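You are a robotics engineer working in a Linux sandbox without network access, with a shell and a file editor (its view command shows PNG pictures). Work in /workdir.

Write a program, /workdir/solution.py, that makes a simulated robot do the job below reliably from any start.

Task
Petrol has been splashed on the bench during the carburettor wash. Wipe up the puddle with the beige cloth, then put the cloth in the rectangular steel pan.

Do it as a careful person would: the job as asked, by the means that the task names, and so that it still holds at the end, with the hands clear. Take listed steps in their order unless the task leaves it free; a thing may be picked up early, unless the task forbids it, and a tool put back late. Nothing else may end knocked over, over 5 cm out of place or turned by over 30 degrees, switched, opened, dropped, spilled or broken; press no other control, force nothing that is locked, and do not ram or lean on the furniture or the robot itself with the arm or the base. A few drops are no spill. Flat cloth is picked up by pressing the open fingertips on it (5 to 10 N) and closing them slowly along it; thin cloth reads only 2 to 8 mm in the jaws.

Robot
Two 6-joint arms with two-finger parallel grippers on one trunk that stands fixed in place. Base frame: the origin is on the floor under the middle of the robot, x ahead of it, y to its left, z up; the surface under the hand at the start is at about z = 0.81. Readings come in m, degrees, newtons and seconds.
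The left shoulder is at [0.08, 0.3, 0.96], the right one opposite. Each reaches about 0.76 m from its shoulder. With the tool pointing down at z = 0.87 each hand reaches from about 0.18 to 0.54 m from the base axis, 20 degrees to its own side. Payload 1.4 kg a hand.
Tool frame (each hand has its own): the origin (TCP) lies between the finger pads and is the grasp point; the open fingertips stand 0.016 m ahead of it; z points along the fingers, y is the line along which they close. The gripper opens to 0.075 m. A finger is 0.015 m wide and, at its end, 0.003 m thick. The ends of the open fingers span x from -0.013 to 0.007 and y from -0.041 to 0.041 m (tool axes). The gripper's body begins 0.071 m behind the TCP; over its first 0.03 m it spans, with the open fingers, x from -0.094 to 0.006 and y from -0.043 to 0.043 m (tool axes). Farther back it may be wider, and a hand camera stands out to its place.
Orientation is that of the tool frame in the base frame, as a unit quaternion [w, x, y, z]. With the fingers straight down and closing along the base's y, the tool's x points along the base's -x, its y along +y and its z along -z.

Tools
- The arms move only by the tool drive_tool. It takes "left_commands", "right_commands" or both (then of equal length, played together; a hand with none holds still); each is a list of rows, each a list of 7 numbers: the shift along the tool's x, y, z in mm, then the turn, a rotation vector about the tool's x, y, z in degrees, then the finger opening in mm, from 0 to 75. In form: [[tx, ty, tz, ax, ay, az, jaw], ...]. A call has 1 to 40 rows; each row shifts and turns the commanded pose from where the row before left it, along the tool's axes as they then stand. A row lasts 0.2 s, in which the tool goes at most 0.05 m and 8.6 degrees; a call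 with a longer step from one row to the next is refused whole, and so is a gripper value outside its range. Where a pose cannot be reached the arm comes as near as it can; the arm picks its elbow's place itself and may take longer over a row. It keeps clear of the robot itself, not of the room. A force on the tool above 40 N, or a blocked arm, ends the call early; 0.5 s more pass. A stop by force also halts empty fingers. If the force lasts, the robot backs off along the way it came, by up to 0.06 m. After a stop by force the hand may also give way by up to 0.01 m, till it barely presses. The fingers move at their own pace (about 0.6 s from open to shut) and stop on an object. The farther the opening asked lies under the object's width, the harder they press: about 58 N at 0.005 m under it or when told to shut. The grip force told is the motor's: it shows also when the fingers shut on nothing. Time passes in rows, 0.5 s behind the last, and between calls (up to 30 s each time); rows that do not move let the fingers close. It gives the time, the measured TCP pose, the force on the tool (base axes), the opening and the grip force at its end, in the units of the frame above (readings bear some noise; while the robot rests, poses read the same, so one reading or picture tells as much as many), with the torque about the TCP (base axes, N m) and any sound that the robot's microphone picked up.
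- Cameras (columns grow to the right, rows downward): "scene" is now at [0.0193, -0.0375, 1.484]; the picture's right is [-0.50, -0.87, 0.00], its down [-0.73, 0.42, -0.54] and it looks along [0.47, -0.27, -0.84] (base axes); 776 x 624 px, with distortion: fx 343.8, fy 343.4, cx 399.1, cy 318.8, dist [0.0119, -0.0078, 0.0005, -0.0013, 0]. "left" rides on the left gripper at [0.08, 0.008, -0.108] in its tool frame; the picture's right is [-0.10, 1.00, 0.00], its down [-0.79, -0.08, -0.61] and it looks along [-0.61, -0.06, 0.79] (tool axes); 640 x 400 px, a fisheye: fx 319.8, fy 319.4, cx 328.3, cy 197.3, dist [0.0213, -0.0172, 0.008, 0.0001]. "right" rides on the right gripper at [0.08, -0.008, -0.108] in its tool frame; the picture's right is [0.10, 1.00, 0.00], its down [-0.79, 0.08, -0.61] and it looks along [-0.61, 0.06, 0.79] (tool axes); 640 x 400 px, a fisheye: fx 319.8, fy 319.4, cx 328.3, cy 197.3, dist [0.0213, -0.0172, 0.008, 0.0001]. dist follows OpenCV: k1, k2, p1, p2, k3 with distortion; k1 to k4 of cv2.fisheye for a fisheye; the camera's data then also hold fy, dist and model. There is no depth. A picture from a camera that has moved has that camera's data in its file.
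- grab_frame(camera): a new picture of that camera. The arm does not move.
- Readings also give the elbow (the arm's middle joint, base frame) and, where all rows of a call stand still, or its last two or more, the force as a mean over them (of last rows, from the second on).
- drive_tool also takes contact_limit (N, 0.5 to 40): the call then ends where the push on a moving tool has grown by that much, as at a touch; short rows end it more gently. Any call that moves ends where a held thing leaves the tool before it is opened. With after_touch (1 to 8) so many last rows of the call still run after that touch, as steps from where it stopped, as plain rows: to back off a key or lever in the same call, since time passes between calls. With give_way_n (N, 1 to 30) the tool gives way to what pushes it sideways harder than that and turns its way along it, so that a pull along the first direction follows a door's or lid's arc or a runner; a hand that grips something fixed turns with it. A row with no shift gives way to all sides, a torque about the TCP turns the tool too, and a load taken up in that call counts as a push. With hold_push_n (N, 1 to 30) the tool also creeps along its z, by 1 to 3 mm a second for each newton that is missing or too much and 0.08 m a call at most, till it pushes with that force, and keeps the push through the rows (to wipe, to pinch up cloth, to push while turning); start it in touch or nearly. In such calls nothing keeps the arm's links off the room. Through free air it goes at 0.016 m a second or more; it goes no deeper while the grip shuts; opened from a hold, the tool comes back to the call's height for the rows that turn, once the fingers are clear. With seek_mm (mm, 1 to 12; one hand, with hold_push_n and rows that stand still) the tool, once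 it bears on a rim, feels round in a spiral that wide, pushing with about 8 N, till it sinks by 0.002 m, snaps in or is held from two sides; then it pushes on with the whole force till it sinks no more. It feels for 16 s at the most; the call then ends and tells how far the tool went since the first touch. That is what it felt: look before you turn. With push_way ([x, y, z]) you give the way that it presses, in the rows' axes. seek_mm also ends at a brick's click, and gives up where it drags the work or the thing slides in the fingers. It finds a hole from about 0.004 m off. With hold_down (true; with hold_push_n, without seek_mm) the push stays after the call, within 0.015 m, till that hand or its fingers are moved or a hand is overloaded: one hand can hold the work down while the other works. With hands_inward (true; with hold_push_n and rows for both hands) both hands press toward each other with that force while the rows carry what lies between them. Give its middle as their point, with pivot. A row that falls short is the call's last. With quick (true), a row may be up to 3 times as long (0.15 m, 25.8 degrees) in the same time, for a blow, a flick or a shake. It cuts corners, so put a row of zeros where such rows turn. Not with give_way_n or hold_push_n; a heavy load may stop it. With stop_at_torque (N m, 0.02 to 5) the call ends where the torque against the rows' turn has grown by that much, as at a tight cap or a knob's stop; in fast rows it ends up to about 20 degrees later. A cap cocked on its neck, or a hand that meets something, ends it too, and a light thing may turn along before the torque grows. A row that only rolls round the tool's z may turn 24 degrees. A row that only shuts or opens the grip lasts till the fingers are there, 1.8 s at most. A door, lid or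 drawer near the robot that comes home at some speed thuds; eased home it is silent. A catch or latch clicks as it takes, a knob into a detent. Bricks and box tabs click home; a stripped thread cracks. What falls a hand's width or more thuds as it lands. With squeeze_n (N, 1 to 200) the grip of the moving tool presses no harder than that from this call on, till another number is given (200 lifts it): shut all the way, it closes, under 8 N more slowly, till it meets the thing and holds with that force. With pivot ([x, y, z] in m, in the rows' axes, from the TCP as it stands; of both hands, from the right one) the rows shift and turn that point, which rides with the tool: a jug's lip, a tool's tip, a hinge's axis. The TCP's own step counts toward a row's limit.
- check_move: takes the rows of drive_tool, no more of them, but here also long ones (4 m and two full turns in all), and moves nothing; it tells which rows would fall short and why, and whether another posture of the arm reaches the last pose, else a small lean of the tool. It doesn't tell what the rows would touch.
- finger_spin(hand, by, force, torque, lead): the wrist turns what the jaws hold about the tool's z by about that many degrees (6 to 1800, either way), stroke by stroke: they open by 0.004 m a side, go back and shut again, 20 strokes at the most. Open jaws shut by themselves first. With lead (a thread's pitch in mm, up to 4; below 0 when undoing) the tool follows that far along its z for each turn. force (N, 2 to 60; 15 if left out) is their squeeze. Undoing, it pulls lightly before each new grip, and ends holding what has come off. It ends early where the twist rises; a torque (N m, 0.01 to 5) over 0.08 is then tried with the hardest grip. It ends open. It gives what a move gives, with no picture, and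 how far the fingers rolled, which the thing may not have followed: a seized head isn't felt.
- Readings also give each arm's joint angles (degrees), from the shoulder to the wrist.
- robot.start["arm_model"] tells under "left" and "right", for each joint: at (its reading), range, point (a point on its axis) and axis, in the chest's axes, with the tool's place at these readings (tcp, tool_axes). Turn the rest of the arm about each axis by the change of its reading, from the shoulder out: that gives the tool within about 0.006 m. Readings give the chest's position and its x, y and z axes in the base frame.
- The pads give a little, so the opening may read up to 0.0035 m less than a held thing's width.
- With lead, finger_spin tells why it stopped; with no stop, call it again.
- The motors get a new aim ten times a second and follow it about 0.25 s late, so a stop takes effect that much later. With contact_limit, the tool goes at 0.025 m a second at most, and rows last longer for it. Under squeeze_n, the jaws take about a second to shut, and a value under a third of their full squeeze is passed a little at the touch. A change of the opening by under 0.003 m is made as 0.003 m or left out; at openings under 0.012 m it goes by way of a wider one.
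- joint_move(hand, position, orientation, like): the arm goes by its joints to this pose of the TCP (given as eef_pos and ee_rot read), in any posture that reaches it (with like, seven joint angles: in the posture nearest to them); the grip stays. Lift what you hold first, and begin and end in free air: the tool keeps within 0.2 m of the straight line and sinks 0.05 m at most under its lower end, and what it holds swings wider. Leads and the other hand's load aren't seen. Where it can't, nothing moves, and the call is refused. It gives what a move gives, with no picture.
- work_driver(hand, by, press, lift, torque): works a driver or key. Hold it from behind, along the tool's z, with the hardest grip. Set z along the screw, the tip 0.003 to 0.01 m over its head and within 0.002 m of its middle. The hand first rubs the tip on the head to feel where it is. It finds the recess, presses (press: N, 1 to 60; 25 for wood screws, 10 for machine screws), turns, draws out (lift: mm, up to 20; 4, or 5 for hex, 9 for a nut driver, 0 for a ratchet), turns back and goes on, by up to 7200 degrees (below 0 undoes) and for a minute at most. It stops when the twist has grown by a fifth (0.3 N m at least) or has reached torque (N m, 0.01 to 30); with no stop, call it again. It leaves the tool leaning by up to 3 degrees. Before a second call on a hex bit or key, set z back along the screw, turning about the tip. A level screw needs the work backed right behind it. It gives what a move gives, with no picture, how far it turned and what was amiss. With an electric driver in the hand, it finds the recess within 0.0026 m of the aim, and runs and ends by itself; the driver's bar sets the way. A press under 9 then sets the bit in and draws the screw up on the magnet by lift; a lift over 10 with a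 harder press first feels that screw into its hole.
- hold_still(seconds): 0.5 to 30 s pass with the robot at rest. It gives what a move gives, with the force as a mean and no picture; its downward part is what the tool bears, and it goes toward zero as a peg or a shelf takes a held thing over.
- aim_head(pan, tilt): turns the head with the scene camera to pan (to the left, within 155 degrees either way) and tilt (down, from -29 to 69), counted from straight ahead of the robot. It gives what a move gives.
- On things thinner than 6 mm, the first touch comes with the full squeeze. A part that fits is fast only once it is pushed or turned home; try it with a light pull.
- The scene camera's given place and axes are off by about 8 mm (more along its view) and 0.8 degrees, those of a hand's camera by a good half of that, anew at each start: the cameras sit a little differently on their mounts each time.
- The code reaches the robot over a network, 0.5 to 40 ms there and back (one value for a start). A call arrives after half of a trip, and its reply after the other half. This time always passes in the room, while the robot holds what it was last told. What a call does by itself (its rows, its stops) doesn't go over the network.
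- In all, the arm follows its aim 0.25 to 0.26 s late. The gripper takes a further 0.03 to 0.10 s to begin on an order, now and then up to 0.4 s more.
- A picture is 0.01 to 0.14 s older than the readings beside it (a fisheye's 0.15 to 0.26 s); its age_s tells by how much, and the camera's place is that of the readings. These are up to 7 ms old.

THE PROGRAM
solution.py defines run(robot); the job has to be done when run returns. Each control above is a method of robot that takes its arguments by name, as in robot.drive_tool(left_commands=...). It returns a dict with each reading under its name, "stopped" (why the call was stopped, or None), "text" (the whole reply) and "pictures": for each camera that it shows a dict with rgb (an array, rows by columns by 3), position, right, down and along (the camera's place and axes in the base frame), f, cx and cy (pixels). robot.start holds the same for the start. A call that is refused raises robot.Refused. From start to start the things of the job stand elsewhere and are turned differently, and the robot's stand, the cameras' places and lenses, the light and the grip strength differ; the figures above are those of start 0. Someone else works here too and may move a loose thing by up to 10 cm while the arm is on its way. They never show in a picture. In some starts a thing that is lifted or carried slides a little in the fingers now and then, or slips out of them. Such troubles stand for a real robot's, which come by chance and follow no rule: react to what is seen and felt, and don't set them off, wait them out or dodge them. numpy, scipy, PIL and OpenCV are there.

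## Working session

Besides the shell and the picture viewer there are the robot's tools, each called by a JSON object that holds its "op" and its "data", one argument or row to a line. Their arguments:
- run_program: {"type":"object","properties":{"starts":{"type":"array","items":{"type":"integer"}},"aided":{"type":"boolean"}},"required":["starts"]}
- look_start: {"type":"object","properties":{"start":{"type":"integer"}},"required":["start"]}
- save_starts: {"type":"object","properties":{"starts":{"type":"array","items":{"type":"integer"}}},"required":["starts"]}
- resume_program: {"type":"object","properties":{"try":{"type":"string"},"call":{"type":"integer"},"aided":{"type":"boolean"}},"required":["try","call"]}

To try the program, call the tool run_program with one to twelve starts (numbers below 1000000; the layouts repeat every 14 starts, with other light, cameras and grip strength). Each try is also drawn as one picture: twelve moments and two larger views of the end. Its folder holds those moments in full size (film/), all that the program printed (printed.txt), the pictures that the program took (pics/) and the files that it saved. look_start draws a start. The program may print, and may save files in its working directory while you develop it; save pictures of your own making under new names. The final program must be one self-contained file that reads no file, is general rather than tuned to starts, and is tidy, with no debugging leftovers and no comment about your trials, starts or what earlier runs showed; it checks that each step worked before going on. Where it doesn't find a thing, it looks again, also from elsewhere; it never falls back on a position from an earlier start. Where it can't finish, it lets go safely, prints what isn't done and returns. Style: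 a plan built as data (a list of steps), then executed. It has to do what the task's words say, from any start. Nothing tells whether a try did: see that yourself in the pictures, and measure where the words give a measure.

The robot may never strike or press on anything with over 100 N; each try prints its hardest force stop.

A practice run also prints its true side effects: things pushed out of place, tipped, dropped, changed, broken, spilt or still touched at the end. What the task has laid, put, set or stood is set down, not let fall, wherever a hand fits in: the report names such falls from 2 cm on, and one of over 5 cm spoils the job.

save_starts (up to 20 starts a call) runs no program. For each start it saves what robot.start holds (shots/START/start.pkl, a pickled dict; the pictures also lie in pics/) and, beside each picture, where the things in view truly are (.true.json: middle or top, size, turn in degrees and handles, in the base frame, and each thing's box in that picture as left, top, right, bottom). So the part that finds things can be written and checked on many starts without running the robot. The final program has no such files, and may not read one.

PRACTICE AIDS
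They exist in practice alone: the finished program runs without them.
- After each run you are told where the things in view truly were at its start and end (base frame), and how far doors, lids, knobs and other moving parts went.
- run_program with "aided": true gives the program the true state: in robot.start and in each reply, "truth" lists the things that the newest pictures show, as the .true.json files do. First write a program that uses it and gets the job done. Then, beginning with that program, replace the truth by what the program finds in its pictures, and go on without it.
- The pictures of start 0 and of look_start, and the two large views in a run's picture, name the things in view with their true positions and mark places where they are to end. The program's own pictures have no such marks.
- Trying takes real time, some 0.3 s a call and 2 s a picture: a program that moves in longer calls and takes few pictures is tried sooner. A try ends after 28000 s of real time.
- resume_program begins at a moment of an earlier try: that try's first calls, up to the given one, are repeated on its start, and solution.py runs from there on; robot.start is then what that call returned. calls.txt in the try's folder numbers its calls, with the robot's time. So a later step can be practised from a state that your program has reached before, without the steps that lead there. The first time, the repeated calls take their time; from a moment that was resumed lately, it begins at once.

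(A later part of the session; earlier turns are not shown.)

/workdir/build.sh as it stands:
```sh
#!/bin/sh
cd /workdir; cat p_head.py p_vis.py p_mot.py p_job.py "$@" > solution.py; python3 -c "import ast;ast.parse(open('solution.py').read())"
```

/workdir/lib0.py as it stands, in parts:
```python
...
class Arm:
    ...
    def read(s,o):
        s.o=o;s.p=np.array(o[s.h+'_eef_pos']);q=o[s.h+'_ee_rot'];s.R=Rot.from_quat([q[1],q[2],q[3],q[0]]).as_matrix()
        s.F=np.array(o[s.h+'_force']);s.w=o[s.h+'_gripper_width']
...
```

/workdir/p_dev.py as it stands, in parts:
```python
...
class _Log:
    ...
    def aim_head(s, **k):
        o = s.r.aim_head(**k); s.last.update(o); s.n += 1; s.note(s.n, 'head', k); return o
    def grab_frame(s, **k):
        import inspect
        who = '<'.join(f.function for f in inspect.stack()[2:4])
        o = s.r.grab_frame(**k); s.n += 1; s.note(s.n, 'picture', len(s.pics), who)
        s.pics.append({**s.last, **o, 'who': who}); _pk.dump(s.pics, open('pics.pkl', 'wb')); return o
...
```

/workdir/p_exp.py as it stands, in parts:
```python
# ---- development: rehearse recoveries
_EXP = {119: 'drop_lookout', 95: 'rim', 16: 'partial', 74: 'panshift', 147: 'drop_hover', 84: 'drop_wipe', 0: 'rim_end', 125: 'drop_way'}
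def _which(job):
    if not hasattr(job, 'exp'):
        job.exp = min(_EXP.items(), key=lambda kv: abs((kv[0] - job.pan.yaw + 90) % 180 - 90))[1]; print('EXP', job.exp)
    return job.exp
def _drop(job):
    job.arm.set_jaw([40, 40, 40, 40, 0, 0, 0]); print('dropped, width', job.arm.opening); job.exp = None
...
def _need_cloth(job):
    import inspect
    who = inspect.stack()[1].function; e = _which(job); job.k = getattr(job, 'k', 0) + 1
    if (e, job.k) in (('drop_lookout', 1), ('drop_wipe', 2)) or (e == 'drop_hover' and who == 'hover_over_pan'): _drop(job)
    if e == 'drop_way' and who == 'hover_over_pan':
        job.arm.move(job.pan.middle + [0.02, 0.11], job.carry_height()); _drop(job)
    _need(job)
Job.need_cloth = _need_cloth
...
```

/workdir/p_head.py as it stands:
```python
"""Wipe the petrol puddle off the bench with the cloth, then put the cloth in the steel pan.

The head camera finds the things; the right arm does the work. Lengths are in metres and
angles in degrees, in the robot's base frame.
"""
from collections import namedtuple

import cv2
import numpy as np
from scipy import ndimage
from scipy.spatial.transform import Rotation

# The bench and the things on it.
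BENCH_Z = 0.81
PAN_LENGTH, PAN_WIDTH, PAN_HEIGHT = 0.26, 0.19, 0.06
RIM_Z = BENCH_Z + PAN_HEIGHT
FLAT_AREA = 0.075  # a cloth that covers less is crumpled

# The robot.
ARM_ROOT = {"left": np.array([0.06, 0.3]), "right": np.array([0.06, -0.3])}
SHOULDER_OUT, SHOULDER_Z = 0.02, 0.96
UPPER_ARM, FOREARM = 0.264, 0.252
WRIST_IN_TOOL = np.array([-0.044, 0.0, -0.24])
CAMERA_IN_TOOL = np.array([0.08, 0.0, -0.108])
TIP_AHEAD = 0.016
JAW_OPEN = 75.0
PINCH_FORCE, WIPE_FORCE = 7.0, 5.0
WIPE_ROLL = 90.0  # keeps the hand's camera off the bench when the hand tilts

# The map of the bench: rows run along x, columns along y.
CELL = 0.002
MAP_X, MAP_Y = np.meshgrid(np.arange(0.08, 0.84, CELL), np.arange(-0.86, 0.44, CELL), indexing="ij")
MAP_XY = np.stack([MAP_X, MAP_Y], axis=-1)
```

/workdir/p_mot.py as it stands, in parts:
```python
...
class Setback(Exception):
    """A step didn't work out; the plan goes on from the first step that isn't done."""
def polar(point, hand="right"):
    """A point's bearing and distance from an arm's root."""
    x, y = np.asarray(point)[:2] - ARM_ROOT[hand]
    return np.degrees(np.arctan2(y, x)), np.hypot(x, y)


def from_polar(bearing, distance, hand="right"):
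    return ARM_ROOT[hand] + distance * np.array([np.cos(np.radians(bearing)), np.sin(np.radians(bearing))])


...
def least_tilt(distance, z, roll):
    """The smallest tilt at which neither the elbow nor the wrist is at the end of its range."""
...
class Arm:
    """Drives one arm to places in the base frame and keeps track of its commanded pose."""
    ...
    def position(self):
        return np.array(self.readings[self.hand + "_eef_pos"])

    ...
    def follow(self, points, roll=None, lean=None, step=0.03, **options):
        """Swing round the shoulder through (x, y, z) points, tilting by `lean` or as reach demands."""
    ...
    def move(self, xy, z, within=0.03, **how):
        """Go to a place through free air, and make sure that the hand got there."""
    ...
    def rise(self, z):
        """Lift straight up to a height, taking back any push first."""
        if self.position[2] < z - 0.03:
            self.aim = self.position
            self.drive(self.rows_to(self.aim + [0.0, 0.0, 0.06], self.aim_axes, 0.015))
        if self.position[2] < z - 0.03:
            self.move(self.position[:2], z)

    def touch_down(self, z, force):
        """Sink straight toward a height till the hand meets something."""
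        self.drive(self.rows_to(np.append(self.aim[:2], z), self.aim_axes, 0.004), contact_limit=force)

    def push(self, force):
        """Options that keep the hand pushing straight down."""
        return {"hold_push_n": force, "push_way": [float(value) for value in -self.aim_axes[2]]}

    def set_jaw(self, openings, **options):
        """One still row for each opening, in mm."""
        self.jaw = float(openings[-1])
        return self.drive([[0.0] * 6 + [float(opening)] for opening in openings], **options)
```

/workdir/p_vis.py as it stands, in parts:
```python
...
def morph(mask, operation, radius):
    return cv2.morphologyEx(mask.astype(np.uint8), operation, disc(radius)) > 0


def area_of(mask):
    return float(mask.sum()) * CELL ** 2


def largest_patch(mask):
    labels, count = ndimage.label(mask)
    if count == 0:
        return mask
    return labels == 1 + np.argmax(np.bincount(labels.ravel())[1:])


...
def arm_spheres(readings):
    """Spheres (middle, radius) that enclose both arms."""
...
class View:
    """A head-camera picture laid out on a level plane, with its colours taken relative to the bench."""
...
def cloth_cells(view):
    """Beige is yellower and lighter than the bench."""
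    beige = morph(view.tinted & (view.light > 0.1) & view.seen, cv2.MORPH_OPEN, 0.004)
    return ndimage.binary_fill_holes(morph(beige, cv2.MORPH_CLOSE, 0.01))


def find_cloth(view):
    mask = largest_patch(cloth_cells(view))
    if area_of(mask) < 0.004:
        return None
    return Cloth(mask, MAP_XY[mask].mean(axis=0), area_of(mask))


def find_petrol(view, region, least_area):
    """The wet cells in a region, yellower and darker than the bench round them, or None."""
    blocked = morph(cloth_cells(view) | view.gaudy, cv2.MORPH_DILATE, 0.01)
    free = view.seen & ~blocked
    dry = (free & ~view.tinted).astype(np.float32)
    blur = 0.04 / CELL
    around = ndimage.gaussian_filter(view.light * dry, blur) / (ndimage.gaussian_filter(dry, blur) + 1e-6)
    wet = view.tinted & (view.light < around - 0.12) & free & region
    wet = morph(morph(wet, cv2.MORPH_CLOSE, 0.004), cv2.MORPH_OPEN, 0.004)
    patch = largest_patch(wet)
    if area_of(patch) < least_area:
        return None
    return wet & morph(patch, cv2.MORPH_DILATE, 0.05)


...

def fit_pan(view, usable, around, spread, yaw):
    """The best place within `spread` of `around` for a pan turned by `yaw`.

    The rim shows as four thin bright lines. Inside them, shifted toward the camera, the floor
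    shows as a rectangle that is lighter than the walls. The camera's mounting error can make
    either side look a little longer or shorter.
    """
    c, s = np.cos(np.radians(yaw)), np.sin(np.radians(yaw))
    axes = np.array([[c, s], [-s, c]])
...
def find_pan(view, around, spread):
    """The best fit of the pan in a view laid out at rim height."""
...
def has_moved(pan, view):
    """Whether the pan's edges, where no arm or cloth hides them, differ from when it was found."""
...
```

```bash
cd /workdir && python3 - <<'EOF'
v=open('p_vis.py').read()
a=v.index("def find_petrol"); b=v.index("def fit_pan")
v=v[:a]+'''def bare_cells(view, clearance):
    """The cells in view that lie clear of the cloth and of brightly coloured things."""
    return view.seen & ~morph(cloth_cells(view), cv2.MORPH_DILATE, clearance) & ~morph(view.gaudy, cv2.MORPH_DILATE, 0.01)


def find_petrol(view, region, least_area):
    """The wet cells in a region of bare bench, yellower and darker than those round them, or None."""
    dry = (bare_cells(view, 0.01) & ~view.tinted).astype(np.float32)
    blur = 0.04 / CELL
    around = ndimage.gaussian_filter(view.light * dry, blur) / (ndimage.gaussian_filter(dry, blur) + 1e-6)
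    wet = view.tinted & (view.light < around - 0.12) & region
    wet = morph(morph(wet, cv2.MORPH_CLOSE, 0.004), cv2.MORPH_OPEN, 0.004)
    patch = largest_patch(wet)
    if area_of(patch) < least_area:
        return None
    return wet & morph(patch, cv2.MORPH_DILATE, 0.05)


def pan_outline(pan, margin=0.0):
    """The cells within the pan's rim, grown by one margin or by one each for its length and width."""
    c, s = np.cos(np.radians(pan.yaw)), np.sin(np.radians(pan.yaw))
    offset = (MAP_XY - pan.middle) @ np.array([[c, -s], [s, c]])
    return np.all(np.abs(offset) < np.array([PAN_LENGTH, PAN_WIDTH]) / 2 + margin, axis=-1)


def overhang(cloth, pan):
    """The area of cloth that shows outside the pan; the far rim, which may hide some, counts as outside."""
    toward_eye = pan.view.eye[:2] - pan.middle
    nearer = pan._replace(middle=pan.middle + 0.01 * toward_eye / np.linalg.norm(toward_eye))
    return area_of(cloth.mask & ~pan_outline(nearer, 0.004))


'''+v[b:]
open('p_vis.py','w').write(v)

m=open('p_mot.py').read()
m=m.replace('''        """Lift straight up to a height, taking back any push first."""
        if self.position[2] < z - 0.03:
''','''        """Lift straight up to a height, taking back any push first."""
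        if self.position[2] < RIM_Z + 0.08:
''')
open('p_mot.py','w').write(m)
EOF
cat > p_job.py <<'EOF'


# ---------------------------------------------------------------- the job

HEAD_AIMS = [(-25.0, 60.0), (-50.0, 55.0), (0.0, 62.0)]
# Places for a hand, as bearing and distance from its arm's root.
LEFT_REST = (35.0, 0.2)
OVER_BENCH = (15.0, 0.34)
DRAWN_IN = (45.0, 0.4)
EMPTY_LOOKOUTS = [(-68.0, 0.29), (-30.0, 0.25), (50.0, 0.36)]
LADEN_LOOKOUTS = [OVER_BENCH, (-5.0, 0.32), DRAWN_IN]
CLEAR_Z = 1.08
REACHABLE = (np.linalg.norm(MAP_XY - ARM_ROOT["right"], axis=-1) < 0.7) & (MAP_X > 0.2) & (MAP_Y > -0.72)


def roll_toward(heading, point):
    """The roll that sets the hand's long side along a heading, so that the fingers close across it."""
    return (polar(point)[0] - heading + 90.0) % 180.0 - 90.0


def grasp_point(cloth, pan, missed):
    """The spot nearest the cloth's middle that is well on the cloth, clear of the pan's walls and untried."""
    allowed = REACHABLE & (pan_outline(pan, (-0.07, -0.045)) | ~pan_outline(pan, 0.06))
    depth = ndimage.distance_transform_edt(cloth.mask) * CELL * allowed
    for spot in missed[-2:]:
        depth[np.linalg.norm(MAP_XY - spot, axis=-1) < 0.025] *= 0.1
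    if depth.max() == 0.0:
        raise Setback("no part of the cloth can be gripped")
    spots = MAP_XY[depth >= min(0.035, 0.7 * depth.max())]
    return spots[np.argmin(np.linalg.norm(spots - cloth.middle, axis=1))]


def wiping_path(wet):
    """To and fro along y, in lanes that cover the wet cells, with a run-in from the dry bench."""
    (near, right), (far, left) = MAP_XY[wet].min(axis=0), MAP_XY[wet].max(axis=0)
    ends = [right - 0.025, left + 0.015]
    path = []
    for lane, x in enumerate(np.linspace(near, far - 0.015, max(3, int(np.ceil((far - near) / 0.04))))):
        path += [np.array([x, y]) for y in (ends[::-1] if lane % 2 else ends)]
    path[0] = path[0] - [0.0, 0.07]
    return [from_polar(bearing, min(distance, 0.67)) for bearing, distance in map(polar, path)]


class Job:
    """What is known of the job so far, and the actions that make up its steps."""

    def __init__(self, robot):
        self.robot = robot
        self.readings = dict(robot.start)
        self.left, self.arm = (Arm(robot, hand, self.readings) for hand in ("left", "right"))
        self.head = None
        self.pan = None
        self.puddle = self.wet = None  # the cells that were ever wet, and those that still are
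        self.missed = []  # where the fingers failed to get the cloth
        self.hang = 0.25  # how far the cloth hangs below the hand
        self.parked = self.gripped = self.dry = self.stowed = False

    # Looking.

    def look(self):
        """Take a picture; return a function that lays it out at a given height."""
        camera = self.robot.grab_frame(camera="scene")["pictures"]["scene"]
        spheres = arm_spheres(self.readings)
        return lambda height: View(camera, spheres, height)

    def search(self, what, find):
        """Look with the arm and the head in one place after another till `find` makes something of a picture."""
        laden = self.holding()
        self.arm.rise(CLEAR_Z)
        for lookout in LADEN_LOOKOUTS if laden else EMPTY_LOOKOUTS:
            self.arm.move(from_polar(*lookout), self.carry_height() if laden else CLEAR_Z,
                          lean=15.0, roll=self.arm.roll if laden else 0.0)
            for aim in HEAD_AIMS:
                if aim != self.head:
                    self.readings.update(self.robot.aim_head(pan=aim[0], tilt=aim[1]))
                    self.head = aim
                found = find(self.look())
                if found is not None:
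                    return found
        raise Setback(f"{what} is not to be seen")

    def spot_pan(self, picture):
        """The pan where it stood if nothing has changed there, else near that place or anywhere in reach."""
        view = picture(RIM_Z)
        if self.pan is not None:
            stayed = not has_moved(self.pan, view)
            if stayed and self.pan.score > 0.8:
                return self.pan
            pan = find_pan(view, self.pan.middle, 0.13)
            if stayed and pan.score < self.pan.score + 0.03:
                return self.pan
            if pan.score > 0.62:
                return pan
        pan = find_pan(view, from_polar(0.0, 0.34), 0.36)
        return pan if pan.score > 0.74 and polar(pan.middle)[1] < 0.65 else None

    def spot_petrol(self, view, region, least_area):
        """Keep well away from a hanging cloth, whose shaded folds look like petrol."""
        return find_petrol(view, region & bare_cells(view, 0.04 if self.holding() else 0.01), least_area)

    # The state of the hand.

    def holding(self):
        return self.gripped and self.arm.opening > 0.001

    def need_cloth(self):
        if not self.holding():
            raise Setback("the cloth has slipped out of the fingers")

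    def carry_height(self):
        return float(np.clip(RIM_Z + self.hang + 0.03, CLEAR_Z, 1.26))

    def press_down(self, force, highest=RIM_Z + 0.008):
        """Bring the fingertips down on what lies below them, and press."""
        self.arm.touch_down(BENCH_Z, 5.0)
        for _ in range(4):
            before = self.arm.position[2]
            self.arm.set_jaw([self.arm.jaw] * 4, **self.arm.push(force))
            if before - self.arm.position[2] < 0.004:
                break
        if self.arm.position[2] > highest:
            raise Setback("the hand came down on something above the bench")

    # The steps.

    def park_left_arm(self):
        self.left.rise(0.99)
        self.left.move(from_polar(*LEFT_REST, "left"), 1.0)
        self.parked = True

    def find_puddle(self):
        def spot(picture):
            self.pan = self.spot_pan(picture) or self.pan
            region = REACHABLE if self.pan is None else REACHABLE & ~pan_outline(self.pan, 0.04)
            return self.spot_petrol(picture(BENCH_Z), region, 0.001)

        self.puddle = self.wet = self.search("the puddle", spot)

    def pick_up_cloth(self):
        def spot(picture):
            pan, cloth = self.spot_pan(picture), find_cloth(picture(BENCH_Z))
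            if cloth is not None and cloth.area < FLAT_AREA:
                cloth = find_cloth(picture(HEAP_Z))
            return None if cloth is None or pan is None else (cloth, pan)

        self.gripped = False
        cloth, self.pan = self.search("the cloth or the pan", spot)
        flat = cloth.area >= FLAT_AREA
        point = grasp_point(cloth, self.pan, self.missed)
        in_pan = np.linalg.norm(point - self.pan.middle) < PAN_WIDTH / 2
        self.arm.jaw = JAW_OPEN
        self.arm.move(point, CLEAR_Z, lean=0.0 if flat else 8.0,
                      roll=roll_toward(self.pan.yaw + 90.0, point) if in_pan else 0.0)
        self.arm.move(point, BENCH_Z + 0.05 if flat else RIM_Z + 0.05, within=0.012)
        view = self.look()(BENCH_Z if flat else HEAP_Z)
        changed = morph((cloth_cells(view) ^ cloth.mask) & view.seen, cv2.MORPH_OPEN, 0.008)
        if area_of(changed & morph(cloth.mask, cv2.MORPH_DILATE, 0.12)) > 0.004:
            raise Setback("the cloth has been moved")
        self.missed.append(point)
        self.press_down(PINCH_FORCE, RIM_Z + (0.035 if in_pan else 0.008))
        self.arm.set_jaw([66, 57, 48, 40, 32, 24, 16, 8, 0, 0], **self.arm.push(PINCH_FORCE))
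        self.gripped = True
        self.hang = np.linalg.norm(MAP_XY[cloth.mask] - point, axis=1).max() + 0.015 if flat else 0.36
        if self.holding():
            self.arm.rise(CLEAR_Z)
        if not self.holding():
            raise Setback("the fingers didn't get the cloth")
        self.missed.clear()

    def wipe(self):
        path = wiping_path(self.wet)
        lean = max(least_tilt(polar(point)[1], BENCH_Z + TIP_AHEAD, WIPE_ROLL) for point in path)
        self.arm.rise(self.carry_height())
        self.arm.move(from_polar(*OVER_BENCH), self.carry_height(), roll=WIPE_ROLL, lean=lean)
        self.need_cloth()
        self.arm.move(path[0], BENCH_Z + 0.06)
        self.press_down(WIPE_FORCE)
        self.need_cloth()
        self.arm.aim = self.arm.position
        z = self.arm.aim[2]
        self.arm.follow([np.append(point, z) for point in path[1:]], step=0.018, **self.arm.push(WIPE_FORCE))
        self.arm.rise(BENCH_Z + 0.1)
        self.arm.move(from_polar(*DRAWN_IN), CLEAR_Z)
        self.check_bench()

    def check_bench(self):
        def spot(picture):
            view = picture(BENCH_Z)
            if area_of(self.puddle & bare_cells(view, 0.04)) < 0.95 * area_of(self.puddle):
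                return None
            return [self.spot_petrol(view, morph(self.puddle, cv2.MORPH_DILATE, 0.1), 0.0001)]

        self.need_cloth()
        [wet] = self.search("the wiped place", spot)
        if wet is not None:
            self.puddle, self.wet = self.puddle | wet, wet
            raise Setback(f"{1e4 * area_of(wet):.0f} square cm are still wet")
        self.dry = True

    def hover_over_pan(self):
        """Hang the cloth over the pan's middle, following the pan if it has been moved."""
        self.arm.rise(self.carry_height())
        for _ in range(4):
            old = self.pan
            self.arm.move(old.middle, self.carry_height(), within=0.012, lean=8.0, roll=roll_toward(old.yaw, old.middle))
            self.need_cloth()
            self.pan = self.spot_pan(self.look()) or self.search("the pan", self.spot_pan)
            if self.pan is old and np.linalg.norm(self.arm.position[:2] - old.middle) < 0.04:
                return
        raise Setback("the pan is not where it was seen")

    def put_cloth_in_pan(self):
        self.hover_over_pan()
        self.arm.move(self.pan.middle, RIM_Z + 0.06, step=0.02)
        if has_moved(self.pan, self.look()(RIM_Z)):
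            raise Setback("the pan has been moved")
        self.set_cloth_down()
        self.check_pan()

    def set_cloth_down(self):
        self.arm.touch_down(BENCH_Z + TIP_AHEAD + 0.015, 8.0)
        if self.arm.position[2] > RIM_Z + 0.01:
            self.press_down(3.0, RIM_Z + 0.02)
        self.arm.set_jaw([45.0, 45.0])
        self.gripped = False
        self.arm.rise(CLEAR_Z)

    def check_pan(self):
        def spot(picture):
            pan, cloth = self.spot_pan(picture), find_cloth(picture(RIM_Z))
            return None if pan is None or cloth is None else (cloth, pan)

        cloth, self.pan = self.search("the cloth or the pan", spot)
        outside = overhang(cloth, self.pan)
        if outside > 0.0007:
            raise Setback(f"{1e4 * outside:.0f} square cm of the cloth lie outside the pan")
        self.stowed = True

    def let_go(self):
        """Leave the cloth lying and the hand clear."""
        self.arm.rise(CLEAR_Z)
        if self.holding():
            self.arm.rise(self.carry_height())
            self.arm.move(from_polar(*OVER_BENCH), self.carry_height(), roll=0.0, lean=0.0)
            self.arm.move(from_polar(*OVER_BENCH), RIM_Z + 0.06)
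            self.set_cloth_down()


# ---------------------------------------------------------------- the plan

# The first step that isn't done comes next. Once its tries are used up, an essential step
# ends the job and any other is passed over.
Step = namedtuple("Step", "name action is_done tries essential")

PLAN = [
    Step("move the left arm out of the way", Job.park_left_arm, lambda job: job.parked, 2, False),
    Step("find the puddle", Job.find_puddle, lambda job: job.puddle is not None, 1, False),
    Step("pick up the cloth", Job.pick_up_cloth, lambda job: job.holding() or job.stowed, 10, True),
    Step("find the puddle under the cloth", Job.find_puddle, lambda job: job.puddle is not None, 2, True),
    Step("wipe up the puddle", Job.wipe, lambda job: job.dry, 6, False),
    Step("put the cloth in the pan", Job.put_cloth_in_pan, lambda job: job.stowed, 6, True),
]


def run(robot):
    job = Job(robot)
    tries = {step.name: 0 for step in PLAN}
    while True:
        step = next((step for step in PLAN
                     if not step.is_done(job) and (step.essential or tries[step.name] < step.tries)), None)
        if step is None or tries[step.name] >= step.tries:
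            break
        tries[step.name] += 1
        try:
            step.action(job)
        except (Setback, robot.Refused) as why:
            print(f"{step.name}: {why}")
    if job.dry and job.stowed:
        print("Done: the puddle is wiped up and the cloth lies in the pan.")
        return
    left_over = [step.name for step in PLAN if not step.is_done(job)]
    try:
        job.let_go()
    except (Setback, robot.Refused) as why:
        print(f"let go: {why}")
    print("Not done: " + "; ".join(left_over))
EOF
python3 - <<'EOF'
h=open('/workdir/p_head.py').read()
h=h.replace("FLAT_AREA = 0.075  # a cloth that covers less is crumpled\n","FLAT_AREA = 0.075  # a cloth that covers less is crumpled\nHEAP_Z = BENCH_Z + 0.025  # where a crumpled cloth's outline lies\n")
open('/workdir/p_head.py','w').write(h)
e=open('/workdir/p_exp.py').read()
e=e.replace("_EXP = {119: 'drop_lookout', 95: 'rim', 16: 'partial', 74: 'panshift', 147: 'drop_hover', 84: 'drop_wipe', 0: 'rim_end', 125: 'drop_way'}",
"_EXP = {119: 'hidden', 95: 'rim', 16: 'rim', 74: 'rim_end', 147: 'drop_puddle', 84: 'miss', 0: 'rim', 125: 'drop_beside'}")
e=e.replace("""    if e == 'drop_way' and who == 'hover_over_pan':
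        job.arm.move(job.pan.middle + [0.02, 0.11], job.carry_height()); _drop(job)
""","""    if e == 'drop_beside' and who == 'hover_over_pan':
        job.arm.move(job.pan.middle + [0.02, 0.17], job.carry_height()); _drop(job)
    if e == 'drop_puddle' and job.k == 2:
        job.arm.rise(0.95); job.arm.move(MAP_XY[job.puddle].mean(0), 1.0); _drop(job)
""")
e+='''
_fpud = Job.find_puddle
def _find(job):
    _fpud(job)
    if _which(job) == 'hidden':
        job.exp = None; print('forgot the puddle', area_of(job.puddle)); job.puddle = job.wet = None
    else: print('puddle', area_of(job.puddle))
PLAN[:] = [s._replace(action=_find) if s.action is _fpud else s for s in PLAN]
_pd = Job.press_down
def _press(job, *a):
    if job.exp == 'miss': job.exp = None; job.arm.push = lambda f: {}; job.undo = True; return
    if getattr(job, 'undo', False): job.undo = False; del job.arm.push
    _pd(job, *a)
Job.press_down = _press
'''
open('/workdir/p_exp.py','w').write(e)
EOF
./build.sh p_dev.py p_exp.py; python3 -m pyflakes solution.py 2>/dev/null | head
```

```text
(no output)
```

{"op": "run_program", "data": {
  "starts": [14,10,11,13,2,8,5,1]
}}

```text
start 14: the program ran to its end; ended at 80 s after 41 calls; force stops 0; side effects: none; picture: runs/010_start14/film.png
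truly, at the start (base frame, m): microfibre cloth middle [0.441, -0.171, 0.813], its own corners [[0.254, -0.026, 0.816], [0.296, -0.347, 0.813], [0.617, -0.31, 0.817], [0.575, 0.01, 0.813]], 100% lying open; steel drain pan middle [0.379, -0.521, 0.84], turned -61.0 degrees; vice screw bar middle [0.367, 0.385, 0.856], turned to 0.0 degrees (shut 0.0, open 200.0); vice jaw middle [0.442, 0.385, 0.88], slid to 0.0 (shut 0.0, open 0.08); water jug middle [0.699, -0.52, 0.915], turned 110.0 degrees
truly, at the end (base frame, m): microfibre cloth middle [0.393, -0.499, 0.84], its own corners [[0.382, -0.515, 0.817], [0.319, -0.506, 0.817], [0.43, -0.541, 0.821], [0.479, -0.59, 0.817]], 20% lying open; steel drain pan middle [0.379, -0.521, 0.84], turned -61.0 degrees; vice screw bar middle [0.367, 0.385, 0.856], turned to 0.0 degrees (shut 0.0, open 200.0); vice jaw middle [0.442, 0.385, 0.88], slid to 0.0 (shut 0.0, open 0.08)
truly, parts that move: vice screw bar turns from 0 (shut) to 200 (open) degrees: 0 at the start, 0 to 0 on the way, 0 at the end; vice jaw slides from 0 (shut) to 80 (open) mm: 0 at the start, 0 to 0 on the way, 0 at the end; choke lever turns from 0 (shut) to 60 (open) degrees: 0 at the start, 0 to 0 on the way, 0 at the end
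EXP hidden
forgot the puddle 0.008224
puddle 0.008244
Done: the puddle is wiped up and the cloth lies in the pan.

start 10: the program ran to its end; ended at 132 s after 71 calls; force stops 0; side effects: none; picture: runs/010_start10/film.png
truly, at the start (base frame, m): microfibre cloth middle [0.441, -0.171, 0.813], its own corners [[0.254, -0.026, 0.816], [0.296, -0.347, 0.813], [0.617, -0.31, 0.817], [0.575, 0.01, 0.813]], 100% lying open; steel drain pan middle [0.32, -0.489, 0.84], turned 95.0 degrees; vice screw bar middle [0.367, 0.385, 0.856], turned to 0.0 degrees (shut 0.0, open 200.0); vice jaw middle [0.442, 0.385, 0.88], slid to 0.0 (shut 0.0, open 0.08); water jug middle [0.541, -0.52, 0.915], turned 110.0 degrees; yellow fuse tub middle [0.711, -0.3, 0.835], turned -90.0 degrees
truly, at the end (base frame, m): microfibre cloth middle [0.389, -0.479, 0.843], its own corners [[0.411, -0.518, 0.826], [0.347, -0.469, 0.817], [0.389, -0.571, 0.854], [0.368, -0.579, 0.83]], 16% lying open; steel drain pan middle [0.353, -0.484, 0.84], turned 95.0 degrees; vice screw bar middle [0.367, 0.385, 0.856], turned to 0.0 degrees (shut 0.0, open 200.0); vice jaw middle [0.442, 0.385, 0.88], slid to 0.0 (shut 0.0, open 0.08); water jug middle [0.541, -0.52, 0.915], turned 110.0 degrees
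truly, parts that move: vice screw bar turns from 0 (shut) to 200 (open) degrees: 0 at the start, 0 to 0 on the way, 0 at the end; vice jaw slides from 0 (shut) to 80 (open) mm: 0 at the start, 0 to 0 on the way, 0 at the end; choke lever turns from 0 (shut) to 60 (open) degrees: 0 at the start, 0 to 0 on the way, 0 at the end
EXP rim
puddle 0.008048
put the cloth in the pan: 49 square cm of the cloth lie outside the pan
Done: the puddle is wiped up and the cloth lies in the pan.

start 11: the program ran to its end; ended at 146 s after 79 calls; force stops 0; side effects: none; picture: runs/010_start11/film.png
truly, at the start (base frame, m): microfibre cloth middle [0.441, -0.171, 0.813], its own corners [[0.254, -0.026, 0.816], [0.296, -0.347, 0.813], [0.617, -0.31, 0.817], [0.575, 0.01, 0.813]], 100% lying open; steel drain pan middle [0.371, -0.503, 0.84], turned 16.0 degrees; vice screw bar middle [0.367, 0.385, 0.856], turned to 0.0 degrees (shut 0.0, open 200.0); vice jaw middle [0.442, 0.385, 0.88], slid to 0.0 (shut 0.0, open 0.08); water jug middle [0.649, -0.52, 0.915], turned 110.0 degrees; yellow fuse tub middle [0.819, -0.3, 0.835], turned -90.0 degrees
truly, at the end (base frame, m): microfibre cloth middle [0.371, -0.528, 0.84], its own corners [[0.277, -0.508, 0.826], [0.382, -0.479, 0.817], [0.456, -0.504, 0.824], [0.415, -0.489, 0.828]], 21% lying open; steel drain pan middle [0.371, -0.503, 0.84], turned 16.0 degrees; vice screw bar middle [0.367, 0.385, 0.856], turned to 0.0 degrees (shut 0.0, open 200.0); vice jaw middle [0.442, 0.385, 0.88], slid to 0.0 (shut 0.0, open 0.08)
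truly, parts that move: vice screw bar turns from 0 (shut) to 200 (open) degrees: 0 at the start, 0 to 0 on the way, 0 at the end; vice jaw slides from 0 (shut) to 80 (open) mm: 0 at the start, 0 to 0 on the way, 0 at the end; choke lever turns from 0 (shut) to 60 (open) degrees: 0 at the start, 0 to 0 on the way, 0 at the end
EXP rim
puddle 0.008308
put the cloth in the pan: 35 square cm of the cloth lie outside the pan
pick up the cloth: the hand fell short of its place
put the cloth in the pan: the hand fell short of its place
Done: the puddle is wiped up and the cloth lies in the pan.

start 13: the program ran to its end; ended at 127 s after 70 calls; force stops 0; side effects: none; picture: runs/010_start13/film.png
truly, at the start (base frame, m): microfibre cloth middle [0.441, -0.171, 0.813], its own corners [[0.254, -0.026, 0.816], [0.296, -0.347, 0.813], [0.617, -0.31, 0.817], [0.575, 0.01, 0.813]], 100% lying open; steel drain pan middle [0.327, -0.505, 0.84], turned 74.0 degrees; vice screw bar middle [0.367, 0.385, 0.856], turned to 0.0 degrees (shut 0.0, open 200.0); vice jaw middle [0.442, 0.385, 0.88], slid to 0.0 (shut 0.0, open 0.08); water jug middle [0.6, -0.576, 0.915], turned 110.0 degrees; yellow fuse tub middle [0.77, -0.357, 0.835], turned -90.0 degrees
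truly, at the end (base frame, m): microfibre cloth middle [0.35, -0.46, 0.844], its own corners [[0.381, -0.433, 0.817], [0.388, -0.393, 0.885], [0.36, -0.404, 0.818], [0.387, -0.488, 0.816]], 16% lying open; steel drain pan middle [0.327, -0.505, 0.84], turned 74.0 degrees; vice screw bar middle [0.367, 0.385, 0.856], turned to 0.0 degrees (shut 0.0, open 200.0); vice jaw middle [0.442, 0.385, 0.88], slid to 0.0 (shut 0.0, open 0.08)
truly, parts that move: vice screw bar turns from 0 (shut) to 200 (open) degrees: 0 at the start, 0 to 0 on the way, 0 at the end; vice jaw slides from 0 (shut) to 80 (open) mm: 0 at the start, 0 to 0 on the way, 0 at the end; choke lever turns from 0 (shut) to 60 (open) degrees: 0 at the start, 0 to 0 on the way, 0 at the end
EXP rim_end
puddle 0.008043999999999999
put the cloth in the pan: 17 square cm of the cloth lie outside the pan
Done: the puddle is wiped up and the cloth lies in the pan.

start 2: the program ran to its end; ended at 362 s after 185 calls; force stops 0; side effects: none; picture: runs/010_start2/film.png
truly, at the start (base frame, m): microfibre cloth middle [0.441, -0.121, 0.813], its own corners [[0.254, 0.024, 0.816], [0.296, -0.297, 0.813], [0.617, -0.26, 0.817], [0.575, 0.06, 0.813]], 100% lying open; steel drain pan middle [0.383, -0.46, 0.84], turned 145.0 degrees; vice screw bar middle [0.367, 0.435, 0.856], turned to 0.0 degrees (shut 0.0, open 200.0); vice jaw middle [0.442, 0.435, 0.88], slid to 0.0 (shut 0.0, open 0.08); water jug middle [0.758, -0.47, 0.915], turned 110.0 degrees
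truly, at the end (base frame, m): microfibre cloth middle [0.401, -0.477, 0.84], its own corners [[0.345, -0.428, 0.82], [0.318, -0.462, 0.817], [0.402, -0.485, 0.819], [0.395, -0.496, 0.817]], 19% lying open; steel drain pan middle [0.383, -0.46, 0.84], turned 146.0 degrees; vice screw bar middle [0.367, 0.435, 0.856], turned to 0.0 degrees (shut 0.0, open 200.0); vice jaw middle [0.442, 0.435, 0.88], slid to 0.0 (shut 0.0, open 0.08)
truly, parts that move: vice screw bar turns from 0 (shut) to 200 (open) degrees: 0 at the start, 0 to 0 on the way, 0 at the end; vice jaw slides from 0 (shut) to 80 (open) mm: 0 at the start, 0 to 0 on the way, 0 at the end; choke lever turns from 0 (shut) to 60 (open) degrees: 0 at the start, 0 to 0 on the way, 0 at the end
EXP drop_puddle
puddle 0.007911999999999999
dropped, width 0.0
wipe up the puddle: the cloth has slipped out of the fingers
pick up the cloth: the hand came down on something above the bench
pick up the cloth: the hand came down on something above the bench
pick up the cloth: the hand came down on something above the bench
pick up the cloth: the hand came down on something above the bench
pick up the cloth: the hand came down on something above the bench
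pick up the cloth: the hand came down on something above the bench
pick up the cloth: the hand came down on something above the bench
pick up the cloth: the hand came down on something above the bench
Done: the puddle is wiped up and the cloth lies in the pan.

start 8: the program ran to its end; ended at 100 s after 51 calls; force stops 0; side effects: none; picture: runs/010_start8/film.png
truly, at the start (base frame, m): microfibre cloth middle [0.441, -0.121, 0.813], its own corners [[0.254, 0.024, 0.816], [0.296, -0.297, 0.813], [0.617, -0.26, 0.817], [0.575, 0.06, 0.813]], 100% lying open; steel drain pan middle [0.344, -0.482, 0.84], turned 84.0 degrees; vice screw bar middle [0.367, 0.435, 0.856], turned to 0.0 degrees (shut 0.0, open 200.0); vice jaw middle [0.442, 0.435, 0.88], slid to 0.0 (shut 0.0, open 0.08); water jug middle [0.551, -0.47, 0.915], turned 110.0 degrees; yellow fuse tub middle [0.721, -0.25, 0.835], turned -90.0 degrees
truly, at the end (base frame, m): microfibre cloth middle [0.341, -0.474, 0.84], its own corners [[0.378, -0.476, 0.816], [0.304, -0.476, 0.817], [0.383, -0.551, 0.829], [0.378, -0.587, 0.817]], 21% lying open; steel drain pan middle [0.344, -0.482, 0.84], turned 84.0 degrees; vice screw bar middle [0.367, 0.435, 0.856], turned to 0.0 degrees (shut 0.0, open 200.0); vice jaw middle [0.442, 0.435, 0.88], slid to 0.0 (shut 0.0, open 0.08); water jug middle [0.551, -0.47, 0.915], turned 110.0 degrees
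truly, parts that move: vice screw bar turns from 0 (shut) to 200 (open) degrees: 0 at the start, 0 to 0 on the way, 0 at the end; vice jaw slides from 0 (shut) to 80 (open) mm: 0 at the start, 0 to 0 on the way, 0 at the end; choke lever turns from 0 (shut) to 60 (open) degrees: 0 at the start, 0 to 0 on the way, 0 at the end
EXP miss
puddle 0.008196
pick up the cloth: the fingers didn't get the cloth
Done: the puddle is wiped up and the cloth lies in the pan.

start 5: the program ran to its end; ended at 131 s after 67 calls; force stops 0; side effects: none; picture: runs/010_start5/film.png
truly, at the start (base frame, m): microfibre cloth middle [0.441, -0.171, 0.813], its own corners [[0.254, -0.026, 0.816], [0.296, -0.347, 0.813], [0.617, -0.31, 0.817], [0.575, 0.01, 0.813]], 100% lying open; steel drain pan middle [0.313, -0.48, 0.84], turned 0.0 degrees; vice screw bar middle [0.367, 0.385, 0.856], turned to 0.0 degrees (shut 0.0, open 200.0); vice jaw middle [0.442, 0.385, 0.88], slid to 0.0 (shut 0.0, open 0.08); water jug middle [0.553, -0.52, 0.915], turned 110.0 degrees; yellow fuse tub middle [0.723, -0.3, 0.835], turned -90.0 degrees
truly, at the end (base frame, m): microfibre cloth middle [0.329, -0.474, 0.84], its own corners [[0.347, -0.515, 0.821], [0.346, -0.495, 0.816], [0.402, -0.456, 0.819], [0.3, -0.437, 0.817]], 20% lying open; steel drain pan middle [0.313, -0.48, 0.84], turned 0.0 degrees; vice screw bar middle [0.367, 0.385, 0.856], turned to 0.0 degrees (shut 0.0, open 200.0); vice jaw middle [0.442, 0.385, 0.88], slid to 0.0 (shut 0.0, open 0.08); water jug middle [0.553, -0.52, 0.915], turned 110.0 degrees
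truly, parts that move: vice screw bar turns from 0 (shut) to 200 (open) degrees: 0 at the start, 0 to 0 on the way, 0 at the end; vice jaw slides from 0 (shut) to 80 (open) mm: 0 at the start, 0 to 0 on the way, 0 at the end; choke lever turns from 0 (shut) to 60 (open) degrees: 0 at the start, 0 to 0 on the way, 0 at the end
EXP rim
puddle 0.007944
put the cloth in the pan: 27 square cm of the cloth lie outside the pan
Done: the puddle is wiped up and the cloth lies in the pan.

start 1: the program ran to its end; ended at 115 s after 55 calls; force stops 0; side effects: none; picture: runs/010_start1/film.png
truly, at the start (base frame, m): microfibre cloth middle [0.441, -0.171, 0.813], its own corners [[0.254, -0.026, 0.816], [0.296, -0.347, 0.813], [0.617, -0.31, 0.817], [0.575, 0.01, 0.813]], 100% lying open; steel drain pan middle [0.368, -0.529, 0.84], turned 127.0 degrees; vice screw bar middle [0.367, 0.385, 0.856], turned to 0.0 degrees (shut 0.0, open 200.0); vice jaw middle [0.442, 0.385, 0.88], slid to 0.0 (shut 0.0, open 0.08); water jug middle [0.685, -0.52, 0.915], turned 110.0 degrees
truly, at the end (base frame, m): microfibre cloth middle [0.378, -0.509, 0.838], its own corners [[0.341, -0.546, 0.817], [0.308, -0.489, 0.817], [0.308, -0.524, 0.819], [0.327, -0.566, 0.836]], 22% lying open; steel drain pan middle [0.368, -0.529, 0.84], turned 127.0 degrees; vice screw bar middle [0.367, 0.385, 0.856], turned to 0.0 degrees (shut 0.0, open 200.0); vice jaw middle [0.442, 0.385, 0.88], slid to 0.0 (shut 0.0, open 0.08)
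truly, parts that move: vice screw bar turns from 0 (shut) to 200 (open) degrees: 0 at the start, 0 to 0 on the way, 0 at the end; vice jaw slides from 0 (shut) to 80 (open) mm: 0 at the start, 0 to 0 on the way, 0 at the end; choke lever turns from 0 (shut) to 60 (open) degrees: 0 at the start, 0 to 0 on the way, 0 at the end
EXP drop_beside
puddle 0.007719999999999999
dropped, width 0.0
put the cloth in the pan: the cloth has slipped out of the fingers
Done: the puddle is wiped up and the cloth lies in the pan.
```

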